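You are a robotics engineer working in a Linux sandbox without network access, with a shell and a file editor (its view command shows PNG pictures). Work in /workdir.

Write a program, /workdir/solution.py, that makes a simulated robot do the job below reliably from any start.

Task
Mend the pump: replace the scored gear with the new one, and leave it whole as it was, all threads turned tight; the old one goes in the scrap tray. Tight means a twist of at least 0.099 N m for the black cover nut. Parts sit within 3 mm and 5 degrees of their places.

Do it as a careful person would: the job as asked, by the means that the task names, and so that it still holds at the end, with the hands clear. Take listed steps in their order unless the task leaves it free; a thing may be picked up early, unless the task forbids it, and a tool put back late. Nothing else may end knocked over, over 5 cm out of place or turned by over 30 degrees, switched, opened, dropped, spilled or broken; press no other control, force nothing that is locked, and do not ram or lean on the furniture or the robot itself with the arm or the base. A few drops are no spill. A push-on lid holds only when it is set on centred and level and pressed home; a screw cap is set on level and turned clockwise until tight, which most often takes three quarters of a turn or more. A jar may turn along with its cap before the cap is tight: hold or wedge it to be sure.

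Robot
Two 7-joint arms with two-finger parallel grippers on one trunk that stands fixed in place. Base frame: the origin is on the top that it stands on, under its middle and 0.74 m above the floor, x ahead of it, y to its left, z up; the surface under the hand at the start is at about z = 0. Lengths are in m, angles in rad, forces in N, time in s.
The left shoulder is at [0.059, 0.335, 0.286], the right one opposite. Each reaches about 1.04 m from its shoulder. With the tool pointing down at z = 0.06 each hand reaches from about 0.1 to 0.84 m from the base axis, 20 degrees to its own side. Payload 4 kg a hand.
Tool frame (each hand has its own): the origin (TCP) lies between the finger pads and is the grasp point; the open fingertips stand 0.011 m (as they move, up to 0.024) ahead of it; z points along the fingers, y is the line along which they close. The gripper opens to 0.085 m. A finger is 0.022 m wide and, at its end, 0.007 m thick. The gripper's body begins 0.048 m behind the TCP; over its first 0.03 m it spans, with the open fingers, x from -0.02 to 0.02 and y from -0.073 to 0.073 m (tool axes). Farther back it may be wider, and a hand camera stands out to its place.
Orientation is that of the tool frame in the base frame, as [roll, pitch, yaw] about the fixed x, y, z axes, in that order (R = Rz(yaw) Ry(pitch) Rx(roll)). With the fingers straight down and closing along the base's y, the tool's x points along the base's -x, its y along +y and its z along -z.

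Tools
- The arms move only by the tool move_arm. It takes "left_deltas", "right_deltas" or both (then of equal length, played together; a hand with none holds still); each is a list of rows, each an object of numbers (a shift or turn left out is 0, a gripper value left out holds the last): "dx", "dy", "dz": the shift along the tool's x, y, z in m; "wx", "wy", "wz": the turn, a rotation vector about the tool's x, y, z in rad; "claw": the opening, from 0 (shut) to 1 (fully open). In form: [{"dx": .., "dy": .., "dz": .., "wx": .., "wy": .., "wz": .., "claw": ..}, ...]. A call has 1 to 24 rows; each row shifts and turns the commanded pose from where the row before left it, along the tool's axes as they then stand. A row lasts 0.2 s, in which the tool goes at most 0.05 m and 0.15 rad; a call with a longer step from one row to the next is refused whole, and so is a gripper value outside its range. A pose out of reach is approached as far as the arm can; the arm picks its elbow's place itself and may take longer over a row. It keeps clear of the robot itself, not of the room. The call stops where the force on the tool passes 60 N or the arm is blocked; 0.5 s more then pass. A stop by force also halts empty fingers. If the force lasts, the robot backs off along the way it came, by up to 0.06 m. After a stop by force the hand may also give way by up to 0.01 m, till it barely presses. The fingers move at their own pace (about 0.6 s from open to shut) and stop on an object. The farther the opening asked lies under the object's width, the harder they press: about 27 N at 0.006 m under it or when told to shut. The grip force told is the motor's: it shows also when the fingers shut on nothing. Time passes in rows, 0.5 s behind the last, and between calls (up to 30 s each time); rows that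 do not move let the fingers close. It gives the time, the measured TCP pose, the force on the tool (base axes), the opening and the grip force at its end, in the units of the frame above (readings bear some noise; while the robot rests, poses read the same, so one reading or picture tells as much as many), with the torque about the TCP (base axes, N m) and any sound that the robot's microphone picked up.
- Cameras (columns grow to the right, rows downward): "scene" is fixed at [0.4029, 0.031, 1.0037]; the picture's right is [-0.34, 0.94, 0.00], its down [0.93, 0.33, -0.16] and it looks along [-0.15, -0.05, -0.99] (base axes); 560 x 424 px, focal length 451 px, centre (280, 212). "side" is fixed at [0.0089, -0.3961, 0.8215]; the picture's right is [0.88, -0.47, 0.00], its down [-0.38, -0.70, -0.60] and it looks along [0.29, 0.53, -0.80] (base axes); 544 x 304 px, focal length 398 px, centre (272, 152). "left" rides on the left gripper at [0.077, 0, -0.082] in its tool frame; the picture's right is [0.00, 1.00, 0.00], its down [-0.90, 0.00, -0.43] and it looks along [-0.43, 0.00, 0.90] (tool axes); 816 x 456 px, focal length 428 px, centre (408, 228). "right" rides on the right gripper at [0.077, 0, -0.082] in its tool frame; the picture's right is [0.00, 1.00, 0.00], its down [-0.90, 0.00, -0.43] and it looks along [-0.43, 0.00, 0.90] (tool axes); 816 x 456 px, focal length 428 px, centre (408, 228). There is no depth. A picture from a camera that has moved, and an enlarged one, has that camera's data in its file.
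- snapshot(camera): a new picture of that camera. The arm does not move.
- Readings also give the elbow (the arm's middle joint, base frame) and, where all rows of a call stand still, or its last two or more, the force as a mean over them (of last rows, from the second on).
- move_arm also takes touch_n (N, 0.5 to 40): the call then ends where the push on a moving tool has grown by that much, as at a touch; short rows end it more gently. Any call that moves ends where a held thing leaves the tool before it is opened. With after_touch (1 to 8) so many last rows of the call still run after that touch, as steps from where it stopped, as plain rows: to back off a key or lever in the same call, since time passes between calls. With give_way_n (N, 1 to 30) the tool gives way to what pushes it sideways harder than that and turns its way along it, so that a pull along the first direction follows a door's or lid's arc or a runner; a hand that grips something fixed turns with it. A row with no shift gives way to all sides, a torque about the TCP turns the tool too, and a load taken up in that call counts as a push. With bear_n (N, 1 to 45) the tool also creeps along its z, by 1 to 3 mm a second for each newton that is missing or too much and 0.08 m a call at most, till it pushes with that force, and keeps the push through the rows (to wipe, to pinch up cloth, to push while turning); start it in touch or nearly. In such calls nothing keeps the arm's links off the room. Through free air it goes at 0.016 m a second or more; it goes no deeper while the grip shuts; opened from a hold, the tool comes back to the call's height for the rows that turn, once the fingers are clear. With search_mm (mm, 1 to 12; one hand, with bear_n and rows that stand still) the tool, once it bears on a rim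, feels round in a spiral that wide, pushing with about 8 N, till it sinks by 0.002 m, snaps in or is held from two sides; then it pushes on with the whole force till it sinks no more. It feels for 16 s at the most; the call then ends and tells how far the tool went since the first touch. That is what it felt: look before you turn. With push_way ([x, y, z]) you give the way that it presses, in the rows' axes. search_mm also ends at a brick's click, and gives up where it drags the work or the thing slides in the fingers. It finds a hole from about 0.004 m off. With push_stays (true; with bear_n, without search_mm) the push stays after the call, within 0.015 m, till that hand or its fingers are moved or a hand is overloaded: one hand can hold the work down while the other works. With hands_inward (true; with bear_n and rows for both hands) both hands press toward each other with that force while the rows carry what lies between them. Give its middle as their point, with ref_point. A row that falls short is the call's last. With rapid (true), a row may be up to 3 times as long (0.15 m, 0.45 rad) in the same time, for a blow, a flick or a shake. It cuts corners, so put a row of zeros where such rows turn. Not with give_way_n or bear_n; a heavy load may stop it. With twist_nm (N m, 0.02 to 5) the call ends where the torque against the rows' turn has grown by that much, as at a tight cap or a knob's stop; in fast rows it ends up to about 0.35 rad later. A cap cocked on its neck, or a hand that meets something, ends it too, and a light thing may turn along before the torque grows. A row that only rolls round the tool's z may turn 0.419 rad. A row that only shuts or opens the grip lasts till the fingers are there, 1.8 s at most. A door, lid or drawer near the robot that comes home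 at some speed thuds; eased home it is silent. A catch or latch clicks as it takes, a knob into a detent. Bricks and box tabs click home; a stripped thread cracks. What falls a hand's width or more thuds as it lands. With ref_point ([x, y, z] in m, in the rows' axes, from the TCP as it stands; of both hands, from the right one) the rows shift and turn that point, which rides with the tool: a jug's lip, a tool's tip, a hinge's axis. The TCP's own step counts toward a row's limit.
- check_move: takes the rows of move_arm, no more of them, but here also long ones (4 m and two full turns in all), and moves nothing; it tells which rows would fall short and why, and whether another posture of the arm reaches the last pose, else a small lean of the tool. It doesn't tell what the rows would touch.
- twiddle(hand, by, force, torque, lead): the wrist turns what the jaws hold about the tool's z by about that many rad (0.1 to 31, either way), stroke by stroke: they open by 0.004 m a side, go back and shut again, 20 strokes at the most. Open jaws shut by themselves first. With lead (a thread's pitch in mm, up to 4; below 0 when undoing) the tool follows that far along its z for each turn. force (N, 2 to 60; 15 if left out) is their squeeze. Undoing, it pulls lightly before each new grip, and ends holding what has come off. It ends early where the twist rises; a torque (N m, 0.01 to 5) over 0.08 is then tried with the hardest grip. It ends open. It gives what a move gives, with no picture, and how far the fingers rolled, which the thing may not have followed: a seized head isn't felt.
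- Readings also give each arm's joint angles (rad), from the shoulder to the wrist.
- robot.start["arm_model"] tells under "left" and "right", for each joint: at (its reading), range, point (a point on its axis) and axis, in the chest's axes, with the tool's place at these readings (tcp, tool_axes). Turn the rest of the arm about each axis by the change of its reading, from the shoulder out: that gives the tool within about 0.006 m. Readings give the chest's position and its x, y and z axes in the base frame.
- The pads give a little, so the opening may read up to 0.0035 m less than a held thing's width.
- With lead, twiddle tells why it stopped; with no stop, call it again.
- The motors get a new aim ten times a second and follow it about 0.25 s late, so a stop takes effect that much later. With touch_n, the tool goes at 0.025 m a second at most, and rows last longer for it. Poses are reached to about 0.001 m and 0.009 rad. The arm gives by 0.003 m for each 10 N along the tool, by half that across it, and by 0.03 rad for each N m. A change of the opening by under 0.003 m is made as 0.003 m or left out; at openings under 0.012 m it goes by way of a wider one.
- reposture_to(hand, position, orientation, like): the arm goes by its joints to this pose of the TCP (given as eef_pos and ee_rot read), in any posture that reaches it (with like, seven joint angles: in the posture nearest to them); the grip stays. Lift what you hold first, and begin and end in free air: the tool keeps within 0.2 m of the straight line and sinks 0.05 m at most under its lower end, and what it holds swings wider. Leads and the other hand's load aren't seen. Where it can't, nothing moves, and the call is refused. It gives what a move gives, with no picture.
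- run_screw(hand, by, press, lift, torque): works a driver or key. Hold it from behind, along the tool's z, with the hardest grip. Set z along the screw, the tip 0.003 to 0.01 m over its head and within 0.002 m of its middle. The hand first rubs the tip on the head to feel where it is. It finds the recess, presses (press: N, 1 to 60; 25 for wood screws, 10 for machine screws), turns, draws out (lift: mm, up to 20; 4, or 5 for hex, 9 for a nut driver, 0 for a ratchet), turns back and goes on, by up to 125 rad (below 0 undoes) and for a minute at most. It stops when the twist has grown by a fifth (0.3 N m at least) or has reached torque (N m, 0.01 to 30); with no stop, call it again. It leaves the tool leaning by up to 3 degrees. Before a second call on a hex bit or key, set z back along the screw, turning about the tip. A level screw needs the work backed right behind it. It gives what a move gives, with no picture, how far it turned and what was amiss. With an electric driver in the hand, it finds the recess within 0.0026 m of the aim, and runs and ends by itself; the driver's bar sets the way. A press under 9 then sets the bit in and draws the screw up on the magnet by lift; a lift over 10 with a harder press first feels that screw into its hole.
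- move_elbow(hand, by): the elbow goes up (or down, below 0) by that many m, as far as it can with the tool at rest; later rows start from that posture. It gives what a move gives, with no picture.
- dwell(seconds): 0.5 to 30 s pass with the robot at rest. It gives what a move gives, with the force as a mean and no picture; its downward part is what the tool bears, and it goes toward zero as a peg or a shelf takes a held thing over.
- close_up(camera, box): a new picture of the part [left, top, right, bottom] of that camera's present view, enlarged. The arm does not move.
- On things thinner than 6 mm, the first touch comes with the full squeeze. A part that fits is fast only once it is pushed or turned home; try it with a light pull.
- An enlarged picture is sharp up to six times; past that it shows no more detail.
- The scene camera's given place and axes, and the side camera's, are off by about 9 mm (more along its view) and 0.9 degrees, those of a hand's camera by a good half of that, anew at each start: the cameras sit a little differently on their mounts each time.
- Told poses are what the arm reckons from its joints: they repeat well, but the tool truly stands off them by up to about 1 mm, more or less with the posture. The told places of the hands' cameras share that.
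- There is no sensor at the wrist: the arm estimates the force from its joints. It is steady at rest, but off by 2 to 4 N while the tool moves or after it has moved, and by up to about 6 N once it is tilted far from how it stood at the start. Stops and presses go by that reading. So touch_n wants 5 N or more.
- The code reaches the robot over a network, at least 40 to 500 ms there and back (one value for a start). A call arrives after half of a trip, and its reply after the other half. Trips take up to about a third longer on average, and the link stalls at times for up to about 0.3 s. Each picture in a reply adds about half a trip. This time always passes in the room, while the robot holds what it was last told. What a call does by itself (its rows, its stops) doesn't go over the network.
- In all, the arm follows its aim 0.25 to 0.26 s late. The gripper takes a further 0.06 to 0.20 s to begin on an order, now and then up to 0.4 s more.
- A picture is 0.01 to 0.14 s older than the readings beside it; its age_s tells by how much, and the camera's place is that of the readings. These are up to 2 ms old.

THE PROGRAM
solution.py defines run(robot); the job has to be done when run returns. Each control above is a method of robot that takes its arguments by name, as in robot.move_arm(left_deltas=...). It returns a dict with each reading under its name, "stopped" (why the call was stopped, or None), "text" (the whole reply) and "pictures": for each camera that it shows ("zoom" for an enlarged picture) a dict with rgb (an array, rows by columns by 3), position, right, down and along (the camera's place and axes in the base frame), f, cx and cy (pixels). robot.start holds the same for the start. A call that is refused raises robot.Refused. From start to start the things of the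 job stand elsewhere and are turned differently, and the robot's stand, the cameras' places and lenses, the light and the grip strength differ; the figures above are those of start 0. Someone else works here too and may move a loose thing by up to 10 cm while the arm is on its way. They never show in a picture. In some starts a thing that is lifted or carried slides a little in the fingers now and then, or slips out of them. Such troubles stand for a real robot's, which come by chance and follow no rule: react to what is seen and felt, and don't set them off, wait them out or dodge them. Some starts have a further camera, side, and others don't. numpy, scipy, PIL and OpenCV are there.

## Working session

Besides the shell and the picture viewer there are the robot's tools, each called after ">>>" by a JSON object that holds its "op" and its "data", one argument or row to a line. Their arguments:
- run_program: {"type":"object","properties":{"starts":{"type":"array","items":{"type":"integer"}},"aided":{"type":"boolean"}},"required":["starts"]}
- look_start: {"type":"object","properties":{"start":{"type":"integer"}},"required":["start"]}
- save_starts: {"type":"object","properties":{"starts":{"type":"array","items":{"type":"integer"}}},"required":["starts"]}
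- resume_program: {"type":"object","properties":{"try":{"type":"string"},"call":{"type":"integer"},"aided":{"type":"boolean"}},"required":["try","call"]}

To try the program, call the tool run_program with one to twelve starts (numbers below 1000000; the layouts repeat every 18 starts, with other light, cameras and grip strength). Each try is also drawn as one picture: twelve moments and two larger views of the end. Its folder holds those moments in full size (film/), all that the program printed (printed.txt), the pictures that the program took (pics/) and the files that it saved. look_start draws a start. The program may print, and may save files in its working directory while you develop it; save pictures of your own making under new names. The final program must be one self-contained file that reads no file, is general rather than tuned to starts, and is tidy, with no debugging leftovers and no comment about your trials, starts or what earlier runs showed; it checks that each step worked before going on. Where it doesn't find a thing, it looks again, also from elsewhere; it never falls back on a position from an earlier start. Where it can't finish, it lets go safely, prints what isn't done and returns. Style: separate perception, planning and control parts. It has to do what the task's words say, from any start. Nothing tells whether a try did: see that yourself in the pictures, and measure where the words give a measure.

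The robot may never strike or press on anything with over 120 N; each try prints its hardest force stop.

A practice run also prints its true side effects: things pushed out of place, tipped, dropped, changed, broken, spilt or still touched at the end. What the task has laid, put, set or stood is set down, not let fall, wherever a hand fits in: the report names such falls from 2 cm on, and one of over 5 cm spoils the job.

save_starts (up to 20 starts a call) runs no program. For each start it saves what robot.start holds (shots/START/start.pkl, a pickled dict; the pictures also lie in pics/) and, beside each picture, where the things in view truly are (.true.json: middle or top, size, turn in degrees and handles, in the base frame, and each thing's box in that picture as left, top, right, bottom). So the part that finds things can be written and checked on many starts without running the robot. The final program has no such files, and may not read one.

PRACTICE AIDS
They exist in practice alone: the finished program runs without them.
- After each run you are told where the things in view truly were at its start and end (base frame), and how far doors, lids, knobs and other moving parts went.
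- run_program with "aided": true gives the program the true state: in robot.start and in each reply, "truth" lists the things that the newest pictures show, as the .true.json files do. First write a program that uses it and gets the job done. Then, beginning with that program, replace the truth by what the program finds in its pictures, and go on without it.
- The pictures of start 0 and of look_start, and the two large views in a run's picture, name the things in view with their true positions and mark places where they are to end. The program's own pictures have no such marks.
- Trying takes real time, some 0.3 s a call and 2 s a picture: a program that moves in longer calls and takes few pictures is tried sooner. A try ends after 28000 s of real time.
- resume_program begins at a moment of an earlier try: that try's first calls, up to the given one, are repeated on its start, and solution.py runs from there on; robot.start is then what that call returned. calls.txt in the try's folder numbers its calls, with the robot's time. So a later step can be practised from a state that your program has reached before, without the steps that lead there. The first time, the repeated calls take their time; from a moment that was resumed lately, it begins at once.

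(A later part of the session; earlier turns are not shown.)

>>> {"op": "run_program", "data": {
  "starts": [19,21,23,26],
  "aided": true
}}

```text
start 19: the program ran to its end; ended at 1368 s after 750 calls; force stops 0; side effects: none; picture: runs/018_start19/film.png
truly, at the start (base frame, m): drive gear middle [0.294, 0.031, 0.075], turned -72.0 degrees; new gear middle [0.195, 0.256, 0.037], turned 80.0 degrees; gear cover middle [0.294, 0.056, 0.082], turned -90.0 degrees; black cover nut middle [0.294, 0.103, 0.082], turned -90.0 degrees; black cover nut middle [0.256, 0.009, 0.082], turned -90.0 degrees; black cover nut middle [0.332, 0.009, 0.082], turned -90.0 degrees; scrap tray top [0.343, -0.149, 0.004], turned -87.0 degrees; gear pump leaflet middle [0.599, 0.108, 0.133], turned -90.0 degrees; scrap tray middle [0.343, -0.149, 0.015], turned -87.0 degrees; gear pump body middle [0.294, 0.052, 0.051], turned -90.0 degrees; gear board middle [0.296, 0.245, 0.007], turned -90.0 degrees; oil pump board middle [0.294, 0.052, 0.011], turned -90.0 degrees; blue work t-shirt middle [0.265, -0.423, 0.039], its own corners (two of the hem, then the upper outer ends) [[0.145, -0.367, 0.002], [0.22, -0.399, 0.002], [0.245, -0.489, 0.001], [0.197, -0.295, 0.001]], the middle of its top edge [0.384, -0.445, 0.002], 14% lying open
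truly, at the end (base frame, m): drive gear middle [0.292, 0.033, 0.075], turned -72.0 degrees; new gear middle [0.292, 0.065, 0.067], turned 90.0 degrees; gear cover middle [0.292, 0.058, 0.082], turned -90.0 degrees; black cover nut middle [0.293, 0.105, 0.082], turned -99.0 degrees; black cover nut middle [0.255, 0.011, 0.082], turned -93.0 degrees; black cover nut middle [0.331, 0.011, 0.082], turned -38.0 degrees; scored gear middle [0.331, -0.151, 0.027], turned -87.0 degrees; scrap tray top [0.343, -0.149, 0.004], turned -87.0 degrees; blue work t-shirt middle [0.265, -0.423, 0.039], its own corners (two of the hem, then the upper outer ends) [[0.145, -0.367, 0.002], [0.22, -0.399, 0.002], [0.245, -0.489, 0.001], [0.197, -0.295, 0.001]], the middle of its top edge [0.384, -0.445, 0.002], 14% lying open; folded work t-shirt middle [0.516, 0.505, 0.029], turned -89.0 degrees
Setback: the place for the scored gear does not stay in sight.
Setback: the place for the scored gear does not stay in sight.
Setback: the place for the scored gear does not stay in sight.
Nut 1 is tight: it took 0.144 N m.
Nut 2 is tight: it took 0.144 N m.
Nut 3 is tight: it took 0.144 N m.
The pump is mended.

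start 21: the program ran to its end; ended at 526 s after 283 calls; force stops 0; side effects: idler scored is still touched; picture: runs/018_start21/film.png
truly, at the start (base frame, m): drive gear middle [0.294, -0.039, 0.075], turned -72.0 degrees; new gear middle [0.25, 0.219, 0.037], turned 163.0 degrees; gear cover middle [0.294, -0.015, 0.082], turned -90.0 degrees; black cover nut middle [0.294, 0.033, 0.082], turned -90.0 degrees; black cover nut middle [0.256, -0.061, 0.082], turned -90.0 degrees; black cover nut middle [0.332, -0.061, 0.082], turned -90.0 degrees; scrap tray top [0.325, -0.243, 0.004], turned -89.0 degrees; gear pump leaflet middle [0.599, 0.037, 0.133], turned -90.0 degrees; gear pump body middle [0.294, -0.018, 0.051], turned -90.0 degrees; scrap tray middle [0.325, -0.243, 0.015], turned -89.0 degrees; blue work t-shirt middle [0.264, -0.494, 0.039], its own corners (two of the hem, then the upper outer ends) [[0.145, -0.437, 0.002], [0.22, -0.47, 0.002], [0.245, -0.56, 0.001], [0.197, -0.366, 0.001]], the middle of its top edge [0.384, -0.516, 0.002], 14% lying open; oil pump board middle [0.294, -0.018, 0.011], turned -90.0 degrees; gear board middle [0.296, 0.175, 0.007], turned -90.0 degrees
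truly, at the end (base frame, m): drive gear middle [0.294, -0.04, 0.075], turned -72.0 degrees; new gear middle [0.25, 0.219, 0.037], turned 163.0 degrees; gear cover middle [0.434, -0.015, 0.014], turned -90.0 degrees; black cover nut middle [0.415, -0.118, 0.006], turned 30.0 degrees; black cover nut middle [0.211, -0.157, 0.006], turned 30.0 degrees; black cover nut middle [0.448, 0.089, 0.006], turned 30.0 degrees; scored gear middle [0.419, 0.399, 0.41], turned -16.0 degrees; scrap tray top [0.325, -0.243, 0.004], turned -89.0 degrees; folded work t-shirt middle [0.516, 0.434, 0.029], turned -89.0 degrees; folded work t-shirt middle [0.508, 0.432, 0.009], turned -91.0 degrees; blue work t-shirt middle [0.264, -0.494, 0.039], its own corners (two of the hem, then the upper outer ends) [[0.145, -0.437, 0.002], [0.22, -0.47, 0.002], [0.245, -0.56, 0.001], [0.197, -0.366, 0.001]], the middle of its top edge [0.384, -0.516, 0.002], 14% lying open
Stopped: the scrap tray is nowhere to be seen. Not done: scrapping the scored gear, fitting the new gear, putting the cover back, putting nut 1 back, putting nut 2 back, putting nut 3 back, tightening nut 1, tightening nut 2, tightening nut 3, checking the work.

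start 23: the program ran to its end; ended at 1089 s after 538 calls; force stops 0; side effects: none; picture: runs/018_start23/film.png
truly, at the start (base frame, m): drive gear middle [0.223, -0.11, 0.075], turned -72.0 degrees; new gear middle [0.147, 0.151, 0.037], turned 88.0 degrees; gear cover middle [0.223, -0.085, 0.082], turned -90.0 degrees; black cover nut middle [0.223, -0.038, 0.082], turned -90.0 degrees; black cover nut middle [0.185, -0.132, 0.082], turned -90.0 degrees; black cover nut middle [0.261, -0.132, 0.082], turned -90.0 degrees; scrap tray top [0.265, -0.312, 0.004], turned -118.0 degrees; gear pump leaflet middle [0.528, -0.034, 0.133], turned -90.0 degrees; blue work t-shirt middle [0.194, -0.564, 0.039], its own corners (two of the hem, then the upper outer ends) [[0.075, -0.508, 0.002], [0.15, -0.541, 0.002], [0.175, -0.63, 0.001], [0.126, -0.436, 0.001]], the middle of its top edge [0.313, -0.586, 0.002], 14% lying open; scrap tray middle [0.265, -0.312, 0.015], turned -118.0 degrees; gear pump body middle [0.223, -0.089, 0.051], turned -90.0 degrees
truly, at the end (base frame, m): drive gear middle [0.223, -0.108, 0.075], turned -72.0 degrees; new gear middle [0.223, -0.076, 0.067], turned 90.0 degrees; gear cover middle [0.223, -0.083, 0.082], turned -90.0 degrees; black cover nut middle [0.222, -0.036, 0.082], turned -156.0 degrees; black cover nut middle [0.184, -0.13, 0.082], turned 143.0 degrees; black cover nut middle [0.26, -0.13, 0.082], turned -162.0 degrees; scored gear middle [0.264, -0.312, 0.027], turned -82.0 degrees; scrap tray top [0.265, -0.312, 0.004], turned -118.0 degrees; folded work t-shirt middle [0.445, 0.363, 0.029], turned -89.0 degrees; folded work t-shirt middle [0.438, 0.361, 0.009], turned -91.0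 degrees
Nut 1 is tight: it took 0.158 N m.
Nut 2 is tight: it took 0.158 N m.
Stopped: nut 3 does not get tight. Not done: tightening nut 3, checking the work.

start 26: the program ran to its end; ended at 663 s after 362 calls; force stops 0; side effects: idler scored was dropped, not set down; picture: runs/018_start26/film.png
truly, at the start (base frame, m): drive gear middle [0.294, 0.031, 0.075], turned -72.0 degrees; new gear middle [0.238, 0.276, 0.037], turned -78.0 degrees; gear cover middle [0.294, 0.056, 0.082], turned -90.0 degrees; black cover nut middle [0.294, 0.103, 0.082], turned -90.0 degrees; black cover nut middle [0.256, 0.009, 0.082], turned -90.0 degrees; black cover nut middle [0.332, 0.009, 0.082], turned -90.0 degrees; scrap tray top [0.305, -0.183, 0.004], turned -53.0 degrees; gear pump leaflet middle [0.599, 0.108, 0.133], turned -90.0 degrees; scrap tray middle [0.305, -0.183, 0.015], turned -53.0 degrees; gear board middle [0.296, 0.245, 0.007], turned -90.0 degrees; folded work t-shirt middle [0.516, 0.505, 0.029], turned -89.0 degrees; crane pump handle middle [0.822, -0.14, 0.374], turned to -0.0 degrees (shut 0.0, open 40.0); gear pump body middle [0.294, 0.052, 0.051], turned -90.0 degrees; folded work t-shirt middle [0.508, 0.503, 0.009], turned -91.0 degrees; oil pump board middle [0.294, 0.052, 0.011], turned -90.0 degrees; blue work t-shirt middle [0.265, -0.423, 0.039], its own corners (two of the hem, then the upper outer ends) [[0.145, -0.367, 0.002], [0.22, -0.399, 0.002], [0.245, -0.489, 0.001], [0.197, -0.295, 0.001]], the middle of its top edge [0.384, -0.445, 0.002], 14% lying open
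truly, at the end (base frame, m): drive gear middle [0.294, 0.031, 0.075], turned -72.0 degrees; new gear middle [0.238, 0.276, 0.037], turned -78.0 degrees; gear cover middle [0.436, 0.039, 0.014], turned -90.0 degrees; black cover nut middle [0.253, -0.084, 0.006], turned 30.0 degrees; black cover nut middle [0.414, -0.049, 0.006], turned 30.0 degrees; black cover nut middle [0.202, -0.105, 0.006], turned 30.0 degrees; scored gear middle [0.18, -0.139, 0.016], turned 14.0 degrees; scrap tray top [0.309, -0.197, 0.004], turned -49.0 degrees; blue work t-shirt middle [0.265, -0.423, 0.039], its own corners (two of the hem, then the upper outer ends) [[0.145, -0.367, 0.002], [0.22, -0.399, 0.002], [0.245, -0.489, 0.001], [0.197, -0.295, 0.001]], the middle of its top edge [0.384, -0.445, 0.002], 14% lying open; folded work t-shirt middle [0.516, 0.505, 0.029], turned -89.0 degrees
truly, parts that move: crane pump handle turns from 0 (shut) to 40 (open) degrees: -0 at the start, -0 to -0 on the way, -0 at the end
Setback: the place for the scored gear does not stay in sight.
Setback: the place for the scored gear does not stay in sight.
Setback: the scored gear has left the fingers.
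Stopped: the scored gear is nowhere to be seen. Not done: scrapping the scored gear, fitting the new gear, putting the cover back, putting nut 1 back, putting nut 2 back, putting nut 3 back, tightening nut 1, tightening nut 2, tightening nut 3, checking the work.
```

```bash
cd /workdir; for s in 19 21 23 26; do echo == $s; grep -E "STEP|SETBACK|REFUSED" runs/018_start$s/log.txt | cut -c1-120; done
```

```text
== 19
0 0s STEP 0 looking over the bench
28 45s STEP 1 taking off nut 1
92 186s STEP 2 taking off nut 2
157 328s STEP 3 taking off nut 3
221 465s STEP 4 taking off the cover
245 493s STEP 5 scrapping the scored gear
316 581s SETBACK the place for the scored gear does not stay in sight
316 581s STEP 5 scrapping the scored gear
390 666s SETBACK the place for the scored gear does not stay in sight
390 666s STEP 5 scrapping the scored gear
438 736s SETBACK the place for the scored gear does not stay in sight
438 736s STEP 5 scrapping the scored gear
448 751s STEP 6 fitting the new gear
478 792s STEP 7 putting the cover back
504 822s STEP 8 putting nut 1 back
570 970s STEP 9 putting nut 2 back
627 1100s STEP 10 putting nut 3 back
685 1230s STEP 11 tightening nut 1
698 1254s STEP 12 tightening nut 2
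719 1302s STEP 13 tightening nut 3
740 1348s STEP 14 checking the work
== 21
0 0s STEP 0 looking over the bench
27 44s STEP 1 taking off nut 1
88 181s STEP 2 taking off nut 2
156 320s STEP 3 taking off nut 3
223 457s STEP 4 taking off the cover
244 480s STEP 5 scrapping the scored gear
== 23
0 0s STEP 0 looking over the bench
27 44s STEP 1 taking off nut 1
95 187s STEP 2 taking off nut 2
159 322s STEP 3 taking off nut 3
220 455s STEP 4 taking off the cover
241 478s STEP 5 scrapping the scored gear
261 503s STEP 6 fitting the new gear
288 540s STEP 7 putting the cover back
310 565s STEP 8 putting nut 1 back
363 690s STEP 9 putting nut 2 back
418 817s STEP 10 putting nut 3 back
470 937s STEP 11 tightening nut 1
483 961s STEP 12 tightening nut 2
501 998s STEP 13 tightening nut 3
== 26
0 0s STEP 0 looking over the bench
27 45s STEP 1 taking off nut 1
91 183s STEP 2 taking off nut 2
152 317s STEP 3 taking off nut 3
213 449s STEP 4 taking off the cover
237 474s STEP 5 scrapping the scored gear
284 548s SETBACK the place for the scored gear does not stay in sight
284 548s STEP 5 scrapping the scored gear
320 610s SETBACK the place for the scored gear does not stay in sight
320 610s STEP 5 scrapping the scored gear
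330 629s SETBACK the scored gear has left the fingers
```

View /workdir/runs/018_start19/film.png

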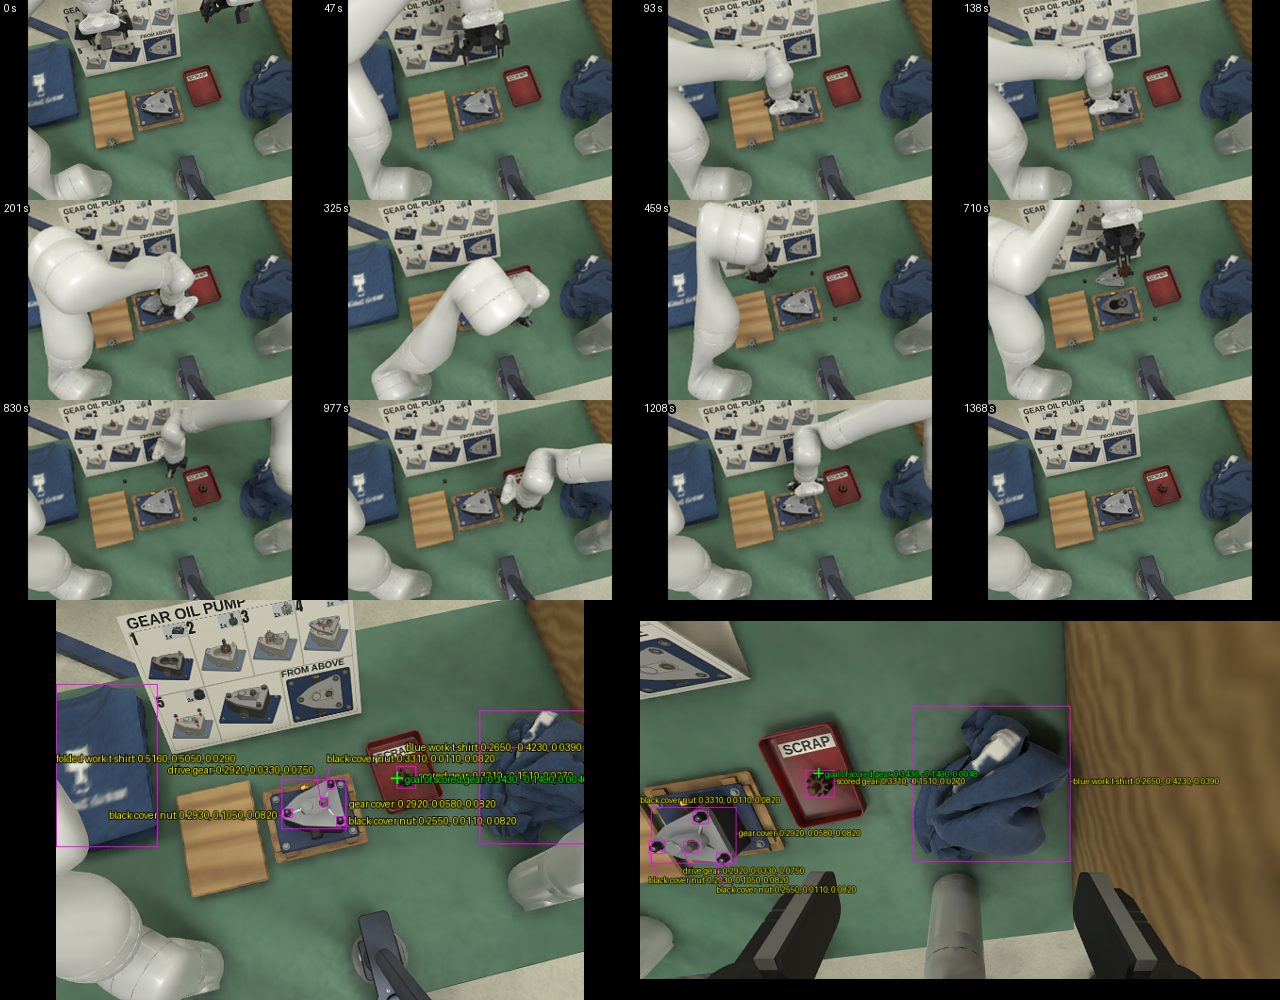

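```bash
cd /workdir && awk '/STEP 5/{f=1} f' runs/018_start19/log.txt | grep -E "fit#" | grep tray | head -24 | cut -c1-150; echo; awk '/STEP 5/{f=1} f' runs/018_start21/log.txt | grep -E "fit#" | cut -c1-150 | head -30
```

```text
258 508s    fit#89 tray() (344.6 -150.8 -0.9) y92.9 t0.1 sup 0.99 n 101 mv [-0.2 -0.5  0.5] -0.0 TRUE [ 343. -149.   15.] -87.0 0
261 514s    fit#91 tray() (340.0 240.8 0.0) y-0.0 t0.0 sup 0.46 n 134 mv [-0.   7.1  0. ] -0.0 TRUE [ 343. -149.   15.] -87.0 0
262 514s    fit#92 tray() (344.7 -148.1 1.5) y93.1 t0.2 sup 0.97 n 101 mv [4.7 0.6 1.5] 0.6 TRUE [ 343. -149.   15.] -87.0 0
265 520s    fit#94 tray() (344.5 -150.4 1.7) y93.2 t0.1 sup 0.93 n 103 mv [-0.2 -2.4  0.2] 0.1 TRUE [ 343. -149.   15.] -87.0 0
268 525s    fit#96 tray() (339.6 240.9 0.1) y-0.0 t0.0 sup 0.46 n 134 mv [-0.4  7.1  0.1] -0.0 TRUE [ 343. -149.   15.] -87.0 0
269 525s    fit#97 tray() (330.9 -148.8 0.4) y93.2 t0.1 sup 0.45 n 134 mv [ 9.6 -0.1  0.4] 0.7 TRUE [ 343. -149.   15.] -87.0 0
270 525s    fit#98 tray() (251.6 238.0 -0.0) y-0.0 t0.0 sup 0.43 n 134 mv [ 9.1  0.5 -0. ] -0.0 TRUE [ 343. -149.   15.] -87.0 0
271 525s    fit#99 tray() (293.4 51.9 -0.4) y0.1 t0.0 sup 0.81 n 86 mv [ 5.9 -1.9 -0.4] 0.1 TRUE [ 343. -149.   15.] -87.0 0
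274 529s    fit#101 tray() (342.4 234.7 -0.0) y0.2 t0.0 sup 0.48 n 134 mv [-1.3  4.7 -0. ] 0.2 TRUE [ 343. -149.   15.] -87.0 0
275 529s    fit#102 tray() (344.5 -149.4 -0.3) y94.6 t0.0 sup 0.72 n 113 mv [ 0.7 -0.6 -0.3] 2.0 TRUE [ 343. -149.   15.] -87.0 0
278 535s    fit#104 tray() (344.7 -149.1 -1.0) y91.7 t0.0 sup 0.83 n 101 mv [ 0.2  0.2 -0.7] -2.9 TRUE [ 343. -149.   15.] -87.0 0
281 540s    fit#106 tray() (340.7 240.8 0.0) y-0.1 t0.0 sup 0.46 n 134 mv [0.7 7.  0. ] -0.1 TRUE [ 343. -149.   15.] -87.0 0
282 540s    fit#107 tray() (344.8 -148.2 1.4) y93.1 t0.2 sup 0.97 n 102 mv [4.8 0.6 1.4] 0.5 TRUE [ 343. -149.   15.] -87.0 0
285 546s    fit#109 tray() (344.3 -148.9 1.4) y92.2 t0.0 sup 0.86 n 105 mv [-0.5 -0.9 -0. ] -0.8 TRUE [ 343. -149.   15.] -87.0 0
288 552s    fit#111 tray() (340.0 240.8 0.1) y-0.1 t0.0 sup 0.46 n 134 mv [0.  7.  0.1] -0.1 TRUE [ 343. -149.   15.] -87.0 0
289 552s    fit#112 tray() (330.8 -149.0 0.2) y93.1 t0.0 sup 0.46 n 134 mv [ 9.5 -0.3  0.2] 0.6 TRUE [ 343. -149.   15.] -87.0 0
290 552s    fit#113 tray() (251.9 237.9 -0.0) y-0.1 t0.0 sup 0.40 n 134 mv [ 9.4  0.4 -0. ] -0.1 TRUE [ 343. -149.   15.] -87.0 0
291 552s    fit#114 tray() (293.4 52.0 -0.2) y-0.0 t0.0 sup 0.81 n 86 mv [ 5.9 -1.8 -0.2] -0.0 TRUE [ 343. -149.   15.] -87.0 0
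294 555s    fit#116 tray() (342.0 234.5 -0.0) y0.0 t0.0 sup 0.49 n 134 mv [-1.7  4.5 -0. ] 0.0 TRUE [ 343. -149.   15.] -87.0 0
295 555s    fit#117 tray() (344.2 -148.6 -0.8) y93.8 t0.0 sup 0.77 n 112 mv [ 4.2  3.9 -0.8] 1.2 TRUE [ 343. -149.   15.] -87.0 0
298 561s    fit#119 tray() (344.7 -148.2 -0.9) y93.0 t0.1 sup 0.92 n 105 mv [ 0.5  0.5 -0. ] -0.8 TRUE [ 343. -149.   15.] -87.0 0
301 566s    fit#121 tray() (340.3 240.5 0.1) y-0.0 t0.0 sup 0.46 n 134 mv [0.3 6.8 0.1] -0.0 TRUE [ 343. -149.   15.] -87.0 0
302 566s    fit#122 tray() (331.3 -147.7 0.1) y93.1 t0.0 sup 0.49 n 134 mv [10.1  1.   0.1] 0.5 TRUE [ 343. -149.   15.] -87.0 0
303 566s    fit#123 tray() (252.6 239.2 -0.0) y-0.0 t0.0 sup 0.43 n 134 mv [10.1  1.7 -0. ] -0.0 TRUE [ 343. -149.   15.] -87.0 0

247 484s    fit#84 pump(False) (293.8 -19.4 0.7) y0.1 t0.2 sup 0.92 n 635 mv [-0.1  0.4  0.2] 0.1 TRUE [294. -19.  51.] -90.0 0
248 484s    fit#85 gear(True) (293.8 -8.5 44.7) y-18.0 t0.0 sup 0.74 n 309 mv [-0.2  0.1  0. ] -18.1 TRUE [294.  -8.  67.] -90.0 0
250 486s    fit#86 gear(True) (294.2 -9.1 44.7) y-18.0 t0.0 sup 0.66 n 298 mv [ 0.4 -0.6 -0. ] -0.1 TRUE [294.  -8.  67.] -90.0 0
256 495s    fit#87 gear() (326.1 -243.2 119.0) y-16.8 t0.2 sup 0.79 n 526 mv [-0.3  0.7 -0.7] 0.0 TRUE [ 326. -243.  142.] -89.0 0
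257 495s    fit#88 tray() (326.3 -243.6 -1.2) y91.0 t0.1 sup 0.83 n 111 mv [ 0.  -0.4  0.8] -0.3 TRUE [ 325. -243.   15.] -89.0 0
260 501s    fit#90 tray() (326.0 -244.9 -1.7) y91.1 t0.1 sup 0.89 n 134 mv [ 1.  -6.1 -1.7] -1.4 TRUE [ 325. -243.   15.] -89.0 0
262 506s    fit#91 gear() (325.5 -245.0 119.8) y-16.8 t0.4 sup 0.81 n 526 mv [ 0.   0.  -0.1] -0.0 TRUE [ 326. -245.  143.] -89.0 0
263 506s    fit#92 tray() (326.4 -244.4 -1.1) y91.1 t0.0 sup 0.92 n 111 mv [0.4 0.5 0.6] -0.0 TRUE [ 325. -243.   15.] -89.0 0
266 511s    fit#94 tray() (326.0 -243.3 -0.2) y92.0 t0.0 sup 0.53 n 134 mv [ 1.  -4.6 -0.2] -0.6 TRUE [ 325. -243.   15.] -89.0 0
267 511s    fit#95 tray() (252.2 172.8 0.0) y-0.1 t0.0 sup 0.46 n 134 mv [-5.3  2.8  0. ] -0.1 TRUE [ 325. -243.   15.] -89.0 0
268 511s    fit#96 tray() (384.3 368.8 -0.0) y0.0 t0.0 sup 0.45 n 107 mv [ 3.   7.5 -0. ] 0.0 TRUE [ 325. -243.   15.] -89.0 0
269 511s    fit#97 tray() (291.8 -18.0 0.2) y-0.0 t0.0 sup 0.68 n 96 mv [ 0.6 -0.5  0.2] -0.0 TRUE [ 325. -243.   15.] -89.0 0
272 514s    fit#99 tray() (325.7 -243.0 0.0) y92.5 t0.0 sup 0.48 n 134 mv [ 0.7 -4.3  0. ] -0.1 TRUE [ 325. -243.   15.] -89.0 0
273 514s    fit#100 tray() (342.0 170.2 0.0) y0.0 t0.0 sup 0.46 n 134 mv [-9.3  7.7  0. ] 0.0 TRUE [ 325. -243.   15.] -89.0 0
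274 514s    fit#101 tray() (253.9 170.1 0.0) y0.0 t0.0 sup 0.46 n 134 mv [0.1 3.9 0. ] 0.0 TRUE [ 325. -243.   15.] -89.0 0
275 514s    fit#102 tray() (295.0 -19.5 -0.3) y0.0 t0.0 sup 0.66 n 111 mv [ 3.7  1.7 -0.3] 0.0 TRUE [ 325. -243.   15.] -89.0 0
278 518s    fit#104 tray() (325.1 -242.9 -0.3) y93.1 t0.1 sup 0.53 n 134 mv [ 0.1 -4.2 -0.3] 0.5 
279 518s    fit#105 tray() (250.1 166.9 0.0) y0.0 t0.0 sup 0.58 n 103 mv [ 3.8 -3.1  0. ] 0.0 
280 518s    fit#106 tray() (297.3 -46.0 -0.0) y90.1 t0.0 sup 0.47 n 130 mv [ 6.1  5.2 -0. ] 2.0 
281 518s    fit#107 tray() (158.0 407.4 0.0) y122.9 t0.0 sup 0.16 n 134 mv [-5.7  8.7  0. ] -0.5 
```

```bash
cd /workdir && awk '/STEP 11/{f=1} f' runs/018_start23/log.txt | grep -vE "pump\(" | cut -c1-220
```

```text
470 937s STEP 11 tightening nut 1
471 938s   r move 2  (259.4 -129.3 146.8) y-173.0 t0.2 err [-0.9 -0.1  0.8] [ 2 -2  0] w 20.1 ff 0 F [ 2 -1  0] q [-1.4  1.6]  
472 939s   r move 1  (259.3 -129.3 146.5) y-173.0 t0.1 err [-1.  -0.1  0.5] [-1  0  0] w 20.1 ff 0 F [ 2 -1  0] q [-1.4  1.6]  
473 943s   r move 17  (222.6 -35.5 145.6) y64.4 t0.1 err [ 0.3  0.  -0.4] [-1  2  0] w 20.1 ff 0 F [ 1 -1  1] q [-0.7 -0.3]  
475 943s    fit#147 nut() (222.1 -36.1 76.2) y-55.4 t0.0 sup 0.66 n 316 mv [-0.5 -0.3  0. ] 0.2 TRUE [222. -36.  82.] -145.0 0
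476 945s   r move 3  (221.8 -35.5 119.3) y64.4 t0.1 err [-0.3  0.6  0. ] [-1  2 -4] w 20.1 ff 0 F [0 0 1] q [-0.7 -0.4]  
477 945s    fit#148 nut() (221.9 -36.0 76.2) y-55.4 t0.0 sup 0.70 n 316 mv [-0.2  0.   0. ] -0.0 TRUE [222. -36.  82.] -145.0 0
478 947s   r move 4 tou 8 (221.8 -36.3 103.4) y64.7 t0.1 err [-0.1 -0.3  0.1] [-2 -1  2] w 20.1 ff 0 F [ 1 -1  3] q [-0.6 -0.4]  
479 948s   r move 3  (221.9 -36.3 103.6) y64.8 t0.2 err [ 0.  -0.3  0.3] [-2 -3  4] w 20.1 ff 0 F [ 0 -1  3] q [-0.6 -0.4]  
480 948s    fit#149 nut() (222.0 -35.9 76.4) y-55.5 t0.0 sup 0.85 n 316 mv [ 0.3  0.  -0. ] -0.1 TRUE [222. -36.  82.] -145.0 0
480 948s    height 77.02
481 950s   r move 1  (222.3 -35.5 103.3) y64.8 t0.2 err [-0.2  0.2 -0.2] [-3 -2  6] w 20.1 ff 0 F [ 0 -2  2] q [-0.6 -0.4]  
482 961s   r twid 0 tor 0.158 (222.5 -35.8 103.1) y54.0 t0.1 err [ 0.  -0.1 -0.4] [  -1    1 -183] w 20.1 ff 0 F [0 0 2] q [-0.6 -0.6] STOP the twist at the wrist rose to the torque asked for ['fingers rolled: 0.035']
483 961s    fit#150 nut() (222.0 -36.4 76.0) y-66.5 t0.0 sup 0.89 n 316 mv [-0.5 -0.4  0. ] -10.8 TRUE [222. -36.  82.] -156.0 0
483 961s    height 77.20
483 961s STEP 12 tightening nut 2
484 963s   r move 2  (222.3 -35.7 146.6) y54.0 t0.0 err [-0.2  0.1  0.6] [ 1 -1  0] w 20.1 ff 0 F [ 1 -2 -1] q [-0.6 -0.5]  
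485 964s   r move 1  (222.2 -35.5 146.1) y54.0 t0.1 err [-0.3  0.3  0.1] [0 0 0] w 20.1 ff 0 F [ 1 -2 -1] q [-0.6 -0.5]  
486 965s   r move 4  (184.4 -130.2 146.3) y64.0 t0.3 err [-0.2 -0.2  0.3] [-1 -6 -7] w 20.1 ff 0 F [2 0 1] q [-0.8 -0.1]  
488 965s    fit#152 nut() (184.4 -130.3 77.0) y-115.4 t0.0 sup 0.69 n 316 mv [-0.6 -0.6  0. ] 0.1 TRUE [ 184. -130.   82.] 155.0 0
489 967s   r move 3  (184.1 -130.1 119.0) y64.9 t0.2 err [-0.3  0.2 -0.3] [0 4 6] w 20.1 ff 0 F [ 1 -2  2] q [-0.7 -0.2]  
490 967s    fit#153 nut() (184.6 -129.7 77.0) y-115.4 t0.0 sup 0.66 n 316 mv [ 0.2  0.6 -0. ] 0.1 TRUE [ 184. -130.   82.] 155.0 0
491 969s   r move 4 tou 8 (184.4 -129.6 103.9) y64.9 t0.2 err [-0.2  0.1 -0.2] [0 4 5] w 20.1 ff 0 F [0 0 2] q [-0.6 -0.3]  
492 970s   r move 3  (184.6 -129.7 104.1) y64.4 t0.2 err [ 0. -0.  0.] [ 0  4 -4] w 20.1 ff 0 F [1 0 3] q [-0.6 -0.3]  
493 970s    fit#154 nut() (184.3 -129.9 76.8) y-115.3 t0.0 sup 0.81 n 318 mv [-0.1 -0.3 -0. ] 0.1 TRUE [ 184. -130.   82.] 155.0 0
493 970s    height 77.19
494 971s   r move 1  (184.6 -129.8 104.0) y64.4 t0.3 err [-0.1 -0.3  0.1] [-2 -5 -6] w 20.1 ff 0 F [1 0 2] q [-0.6 -0.3]  
495 983s   r twid 0 tor 0.158 (184.4 -129.7 104.0) y53.9 t0.2 err [-0.3 -0.2  0.1] [  -2   -3 -190] w 20.1 ff 0 F [1 0 2] q [-0.6 -0.5] STOP the twist at the wrist rose to the torque asked for ['fingers rolled: 0.209']
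496 983s    fit#155 nut() (184.2 -130.1 76.6) y-126.4 t0.0 sup 0.86 n 316 mv [-0.6 -0.4 -0. ] -11.2 TRUE [ 184. -130.   82.] 144.0 0
496 983s    height 77.25
497 985s   r move 7  (185.2 -129.8 104.9) y113.8 t0.1 err [ 0.4 -0.1  0.3] [ 2 -1  4] w 20.1 ff 0 F [ 0 -1  2] q [-0.9  0.4]  
498 985s    fit#156 nut() (183.6 -129.1 78.2) y-126.0 t0.0 sup 0.84 n 318 mv [-0.3  0.4 -0. ] 0.7 TRUE [ 184. -130.   82.] 144.0 0
498 985s    height 76.47
499 986s   r move 1  (184.0 -129.5 104.9) y114.2 t0.1 err [ 0.  -0.  -0.4] [ 2 -1  3] w 20.1 ff 0 F [ 1 -1  2] q [-0.9  0.4]  
500 998s   r twid 0 tor 0.158 (183.7 -129.4 104.7) y112.9 t0.2 err [-0.3  0.1 -0.6] [  3   2 -19] w 20.1 ff 0 F [ 1 -1  1] q [-0.9  0.4] STOP the twist at the wrist rose to the torque asked for ['fingers rolled: 0.017']
501 998s    fit#157 nut() (183.8 -129.6 77.2) y-127.5 t0.0 sup 0.90 n 315 mv [-0.1 -0.2 -0. ] -1.5 TRUE [ 184. -130.   82.] 143.0 0
501 998s    height 76.47
501 998s STEP 13 tightening nut 3
502 999s   r move 2  (184.0 -129.5 146.0) y112.9 t0.3 err [ 0.3 -0.1  0. ] [ 2 -4  0] w 20.1 ff 0 F [1 0 1] q [-1.1  0.6]  
503 1000s   r move 1  (184.0 -129.5 145.9) y112.9 t0.2 err [ 0.3 -0.1 -0.1] [ 1 -1  0] w 20.1 ff 0 F [1 0 1] q [-1.1  0.6]  
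504 1002s   r move 7  (259.9 -129.6 145.9) y66.7 t0.0 err [ 0.  -0.2 -0.1] [ 0 -1  4] w 20.1 ff 0 F [0 0 2] q [-0.7  0.1]  
506 1002s    fit#159 nut() (260.3 -130.6 76.7) y-53.2 t0.0 sup 0.64 n 316 mv [-0.7 -1.1  0. ] 0.3 TRUE [ 260. -130.   83.] -143.0 0
507 1004s   r move 3  (259.5 -130.2 119.3) y66.8 t0.0 err [-0.8  0.4  0. ] [ 0 -1  0] w 20.1 ff 0 F [0 0 1] q [-0.7 -0. ]  
508 1004s    fit#160 nut() (260.0 -130.6 76.7) y-52.8 t0.0 sup 0.67 n 316 mv [-0.3  0.   0. ] 0.4 TRUE [ 260. -130.   83.] -143.0 0
509 1006s   r move 4 tou 8 (260.8 -130.4 104.0) y66.8 t0.0 err [0.8 0.2 0.2] [ 0 -1 -6] w 20.1 ff 0 F [2 0 2] q [-0.6 -0.1]  
510 1007s   r move 3  (260.8 -130.4 104.1) y67.3 t0.0 err [0.8 0.2 0.3] [ 0 -1  3] w 20.1 ff 0 F [2 0 2] q [-0.6 -0.1]  
511 1007s    fit#161 nut() (260.0 -131.0 76.6) y-53.0 t0.0 sup 0.87 n 316 mv [ 0.2 -0.4  0. ] -0.3 TRUE [ 260. -130.   83.] -143.0 0
511 1007s    height 78.91
512 1008s   r move 1  (260.7 -129.5 105.6) y67.3 t0.0 err [-0.1  0.  -0.6] [ 0 -1  6] w 20.1 ff 0 F [2 0 1] q [-0.6 -0.1]  
513 1016s   r twid 0 tor 0.158 (261.0 -130.6 105.7) y-47.6 t0.1 err [ 0.2 -1.1 -0.5] [   -2     0 -2000] w 20.1 ff 0 F [1 0 2] q [ 0.  -1.6]  ['fingers rolled: 2.007']
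514 1019s   r move 11  (260.9 -129.4 106.1) y67.1 t0.1 err [ 0.1  0.1 -0.1] [ 1 -2  2] w 20.1 ff 0 F [ 0 -2  1] q [-0.5  0. ]  
515 1019s    fit#162 nut() (260.9 -128.9 79.0) y-48.6 t0.0 sup 0.80 n 319 mv [ 0.1  0.6 -0. ] 4.5 TRUE [ 260. -130.   83.] 103.0 0
515 1019s    height 78.04
516 1021s   r move 1  (260.8 -129.2 106.1) y71.5 t0.1 err [-0.1  0.3  0. ] [ 1 -2  2] w 20.1 ff 0 F [ 0 -1  1] q [-0.5  0.1]  
517 1029s   r twid 0 tor 0.158 (261.2 -131.1 105.5) y-43.5 t0.1 err [ 0.3 -1.6 -0.6] [    1     3 -2005] w 20.1 ff 0 F [2 0 2] q [ 0.1 -1.5]  ['fingers rolled: 2.007']
518 1032s   r move 11  (260.7 -129.7 106.7) y71.6 t0.1 err [-0.2 -0.2  0.6] [-2  0  4] w 20.1 ff 0 F [0 0 1] q [-0.5  0.2]  
519 1032s    fit#163 nut() (260.7 -128.5 78.6) y-43.6 t0.0 sup 0.87 n 335 mv [-0.1  0.8 -0. ] 4.9 TRUE [ 260. -130.   82.] -13.0 0
519 1032s    height 77.77
520 1033s   r move 1  (260.0 -129.5 104.6) y76.4 t0.1 err [-0.8 -0.2  0. ] [-2 -1  0] w 20.1 ff 0 F [ 2 -2  2] q [-0.5  0.2]  
521 1041s   r twid 0 tor 0.158 (260.8 -130.6 104.2) y-38.3 t0.1 err [ 0.  -1.3 -0.4] [   -3     2 -2001] w 20.1 ff 0 F [0 1 0] q [ 0.1 -1.4]  ['fingers rolled: 2.007']
522 1044s   r move 11  (260.9 -129.2 104.6) y76.6 t0.1 err [0.1 0.1 0. ] [-2 -1  4] w 20.1 ff 0 F [ 1 -1  2] q [-0.5  0.2]  
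523 1044s    fit#164 nut() (260.5 -129.0 77.8) y-38.9 t0.0 sup 0.81 n 335 mv [-0.2  0.3 -0. ] 4.7 TRUE [ 260. -130.   82.] -128.0 0
523 1044s    height 77.32
524 1045s   r move 1  (261.1 -129.1 104.8) y81.1 t0.2 err [ 0.4  0.2 -0. ] [-2 -3  1] w 20.1 ff 0 F [1 0 2] q [-0.5  0.3]  
525 1057s   r twid 0 tor 0.109 (260.8 -129.1 104.5) y58.5 t0.1 err [ 0.1  0.2 -0.3] [  -2    0 -394] w 20.1 ff 0 F [ 1 -2  1] q [-0.4 -0. ] STOP the twist at the wrist rose to the torque asked for ['fingers rolled: 0.384
526 1057s    fit#165 nut() (260.3 -130.0 76.4) y-62.0 t0.0 sup 0.78 n 316 mv [-0.4 -0.6  0. ] -23.0 TRUE [ 260. -130.   82.] -152.0 0
526 1057s    height 77.37
527 1058s   r move 3  (260.8 -129.1 104.5) y57.9 t0.1 err [ 0.1  0.3 -0. ] [-2  1 -2] w 20.1 ff 0 F [ 1 -1  1] q [-0.4 -0. ]  
528 1058s    fit#166 nut() (260.7 -129.3 77.5) y-62.8 t0.0 sup 0.78 n 316 mv [ 0.   0.1 -0. ] -0.6 TRUE [ 260. -130.   82.] -152.0 0
528 1058s    height 77.25
529 1060s   r move 1  (260.8 -129.1 104.4) y57.4 t0.1 err [ 0.1  0.3 -0.2] [-2  1  3] w 20.1 ff 0 F [ 1 -1  2] q [-0.4 -0. ]  
530 1070s   r twid 0 tor 0.109 (260.6 -129.7 104.3) y50.2 t0.2 err [-0.1 -0.3 -0.3] [   3    0 -123] w 21.1 ff 0 F [1 0 1] q [-0.3 -0.1] STOP the twist at the wrist rose to the torque asked for ['fingers rolled: 0.035']
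531 1070s    fit#167 nut() (260.3 -130.0 76.3) y-70.2 t0.0 sup 0.90 n 316 mv [-0.4 -0.6  0. ] -7.5 TRUE [ 260. -130.   82.] -160.0 0
531 1070s    height 77.33
532 1072s   r move 3  (260.6 -129.7 104.3) y50.2 t0.2 err [-0.1 -0.3 -0.2] [ 3 -1  7] w 21.1 ff 0 F [1 0 1] q [-0.3 -0.1]  
533 1072s    fit#168 nut() (260.8 -129.4 77.4) y-70.3 t0.0 sup 0.85 n 316 mv [ 0.1 -0.  -0. ] -0.1 TRUE [ 260. -130.   82.] -160.0 0
533 1072s    height 77.24
534 1073s   r move 1  (260.7 -129.6 104.3) y49.7 t0.3 err [-0.  -0.2 -0.2] [-5  2 -1] w 21.1 ff 0 F [1 0 1] q [-0.3 -0.1]  
535 1084s   r twid 0 tor 0.101 (260.9 -129.3 104.2) y48.8 t0.3 err [ 0.2  0.1 -0.3] [ -4   4 -16] w 20.1 ff 0 F [ 2 -2  2] q [-0.3 -0.2] STOP the twist at the wrist rose to the torque asked for ['fingers rolled: 0.017']
536 1084s    fit#169 nut() (260.3 -130.0 76.3) y-71.6 t0.0 sup 0.90 n 316 mv [-0.4 -0.6  0. ] -1.3 TRUE [ 260. -130.   82.] -162.0 0
536 1084s    height 77.32
537 1086s   r move 2  (260.3 -129.9 146.3) y48.8 t0.3 err [-0.6 -0.6  0.3] [0 0 0] w 20.1 ff 0 F [ 1 -1  1] q [-0.4 -0.1]  
538 1089s   r move 14  (420.2 -510.5 439.3) y-26.0 t0.2 err [ 0.2  0.2 -0.7] [ 3 -2 -1] w 20.1 ff 0 F [1 0 2] q [0.3 0.1]  
```

```bash
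cd /workdir && awk '/STEP 5/{f=1} f' runs/018_start26/log.txt | grep -vE "tray\(" | cut -c1-200 | awk 'NR<22 || (NR>68 && NR<100)'; grep -n -i -E "thud|sound" runs/018_start26/log.txt | head
```

```text
237 474s STEP 5 scrapping the scored gear
238 476s   l move 1  (436.4 29.8 146.0) y-90.3 t0.1 err [0.4 0.1 0. ] [0 0 0] w 21.6 ff 0 F [ 0 -1  0] q [-0.1  0.8]  
239 477s   l move 5  (293.5 62.3 145.6) y-62.7 t0.3 err [-0.8  0.6 -0.4] [5 1 4] w 21.6 ff 0 F [-2 -1  0] q [-0.   0.2]  
240 477s    fit#80 pump(False) (294.0 51.5 0.5) y0.2 t0.1 sup 0.96 n 619 mv [-0.3  0.9 -0.4] 0.1 TRUE [294.  52.  51.] -90.0 0
241 477s    fit#81 gear(True) (294.0 62.6 44.5) y18.1 t0.0 sup 0.85 n 308 mv [-0.1 -0.  -0. ] 18.0 TRUE [294.  63.  67.] -90.0 0
242 479s   l move 3  (293.8 62.3 121.4) y-62.8 t0.2 err [-0.2 -0.3 -0.1] [-3  0  1] w 21.6 ff 0 F [ 0 -1  1] q [-0.   0.2]  
243 479s    fit#82 gear(True) (294.0 62.2 44.5) y18.0 t0.0 sup 0.80 n 297 mv [ 0.1 -0.4  0. ] -0.2 TRUE [294.  63.  67.] -90.0 0
244 481s   l move 5 tou 8 (294.0 62.1 96.6) y-62.8 t0.2 err [-0.  -0.1  0.1] [-3  0  4] w 21.6 ff 0 F [-2  0  1] q [-0.   0.2]  
245 483s   l move 2  (294.1 61.9 96.9) y-63.3 t0.3 err [ 0.1 -0.3  0.4] [ 5  2 -5] w 12.8 ff 36 F [-1  0  0] q [-0.   0.2]  
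246 486s   l move 13 tou 25 (294.4 61.4 161.9) y-63.3 t0.2 err [ 0.4 -0.8  0.9] [ 4  0 -5] w 12.8 ff 36 F [ 0  0 -2] q [-0.1  0.2]  
247 487s   l move 1  (294.2 61.7 172.6) y-63.3 t0.3 err [ 0.2 -0.5  0.4] [ 5  1 -5] w 12.8 ff 36 F [ 0  0 -2] q [-0.1  0.2]  
248 489s   l move 8  (305.1 -182.6 172.4) y-62.7 t0.2 err [-0.4 -0.4  0.2] [-1  0 -1] w 12.8 ff 36 F [-1 -1 -1] q [-0. -0.]  
249 489s    fit#83 gear() (304.9 -182.2 119.9) y18.7 t0.1 sup 0.88 n 522 mv [-0.1  0.2 -0.2] 0.0 TRUE [ 305. -182.  142.] -89.0 0
251 495s   l move 19  (330.6 20.3 360.7) y-179.8 t25.6 err [0.6 0.3 0.7] [1 2 4] w 12.8 ff 36 F [-1  0 -2] q [-0.6  2.2]  
254 500s   l move 19  (305.0 -183.1 172.3) y-62.8 t0.3 err [-0.5 -0.  -0. ] [-3 -8 -4] w 12.8 ff 36 F [-1  0 -2] q [-0. -0.]  
255 500s    fit#87 gear() (304.5 -181.4 113.0) y21.3 t1.8 sup 0.83 n 579 mv [-0.7  1.5 -6.8] 2.8 TRUE [ 305. -182.  136.] -87.0 2
257 502s   l move 1  (305.5 -183.1 180.4) y-62.8 t0.3 err [-0.  -0.   0.8] [-3 -8 -4] w 12.8 ff 36 F [-1  0 -2] q [-0. -0.]  
258 506s   l move 19  (330.2 20.0 361.0) y-179.7 t25.5 err [0.2 0.  1. ] [3 0 4] w 12.8 ff 36 F [-1  0 -3] q [-0.6  2.2]  
261 511s   l move 19  (304.2 -183.0 179.7) y-65.5 t2.1 err [-1.4 -0.5  0.1] [-3 -2 -4] w 12.8 ff 36 F [ 0  0 -1] q [-0.1 -0. ]  
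262 511s    fit#91 gear() (304.4 -183.2 120.4) y18.6 t0.2 sup 0.84 n 577 mv [-0.   0.1  0. ] 0.0 TRUE [ 304. -183.  143.] -89.0 0
264 516s   l move 19  (330.3 20.0 360.1) y-179.7 t25.6 err [0.3 0.  0.1] [3 2 5] w 12.8 ff 36 F [-2  1  0] q [-0.6  2.2]  
342 636s    fit#144 gear() (267.0 -336.2 14.0) y44.5 t0.0 sup 0.05 n 805 mv [-0.  -0.1 -0. ] 18.4 TRUE [ 180. -139.   16.] 14.0 120
343 640s   l move 3  (379.8 -30.1 360.0) y179.7 t25.4 err [-0.2 -0.1  0. ] [ 1 -1 -6] w 85.2 ff 0 F [-2  2  0] q [-0.7  2.2]  
344 642s   l move 1  (379.9 -30.0 360.1) y179.8 t25.3 err [-0.1  0.   0.1] [-1 -3 -3] w 20.4 ff 0 F [-2  2  0] q [-0.7  2.2]  
346 644s   l move 1  (380.0 -29.9 360.0) y179.8 t25.3 err [0.  0.1 0. ] [-1 -3 -3] w 85.2 ff 0 F [-1  2  0] q [-0.7  2.2]  
348 644s    fit#147 gear() (332.8 -3.5 -0.0) y4.4 t0.0 sup 0.15 n 908 mv [ 2.6 -1.6 -0. ] -0.8 TRUE [294.  31.  75.] -72.0 0
349 644s    fit#148 gear() (350.1 -1.4 0.0) y18.2 t0.0 sup 0.19 n 882 mv [ 1.3 -1.1  0. ] 13.0 TRUE [294.  31.  75.] -72.0 0
350 644s    fit#149 gear() (333.5 -1.9 14.0) y0.2 t0.0 sup 0.15 n 906 mv [2.4 0.9 0. ] -5.1 TRUE [294.  31.  75.] -72.0 0
351 644s    fit#150 gear() (347.6 -1.2 14.0) y-5.0 t0.0 sup 0.18 n 876 mv [-2. -0. -0.] -10.2 TRUE [294.  31.  75.] -72.0 0
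352 649s   l move 5  (300.1 100.2 359.9) y179.9 t25.5 err [ 0.1  0.2 -0.1] [ 1  0 -2] w 85.2 ff 0 F [-1  1  0] q [-0.8  2.3]  
353 650s   l move 1  (299.7 100.4 359.9) y179.9 t25.6 err [-0.3  0.4 -0.1] [ 1  2 -2] w 20.1 ff 0 F [-2  1  1] q [-0.8  2.3]  
355 652s   l move 1  (299.8 100.4 359.8) y179.9 t25.6 err [-0.2  0.4 -0.2] [ 1  2 -2] w 84.8 ff 0 F [-2  1  1] q [-0.8  2.3]  
357 652s    fit#153 gear() (184.3 -122.7 -0.0) y-4.3 t0.0 sup 0.15 n 840 mv [-0.   0.7 -0. ] -4.3 TRUE [ 180. -139.   16.] 14.0 120
358 652s    fit#154 gear() (311.2 -116.4 0.0) y10.8 t0.0 sup 0.07 n 840 mv [ 2.9 -1.4  0. ] -10.0 TRUE [ 180. -139.   16.] 14.0 120
359 652s    fit#155 gear() (187.2 -116.5 14.0) y-4.3 t0.0 sup 0.15 n 838 mv [0.4 0.2 0. ] -4.3 TRUE [ 180. -139.   16.] 14.0 120
360 652s    fit#156 gear() (305.9 -111.3 14.0) y25.5 t0.0 sup 0.07 n 850 mv [-1.5 -3.   0. ] 4.7 TRUE [ 180. -139.   16.] 14.0 120
361 661s   l move 24  (406.7 366.3 431.9) y-11.1 t3.0 err [ 0.  -0.4  0.8] [-2 -2 -3] w 84.8 ff 0 F [-1  0  0] q [-0.3  0.3]  
362 663s   l move 4  (419.9 400.0 441.1) y10.2 t0.1 err [-0.1  0.   1.1] [ 2 -2  0] w 84.8 ff 0 F [-2 -1 -1] q [-0.3 -0. ]  
```

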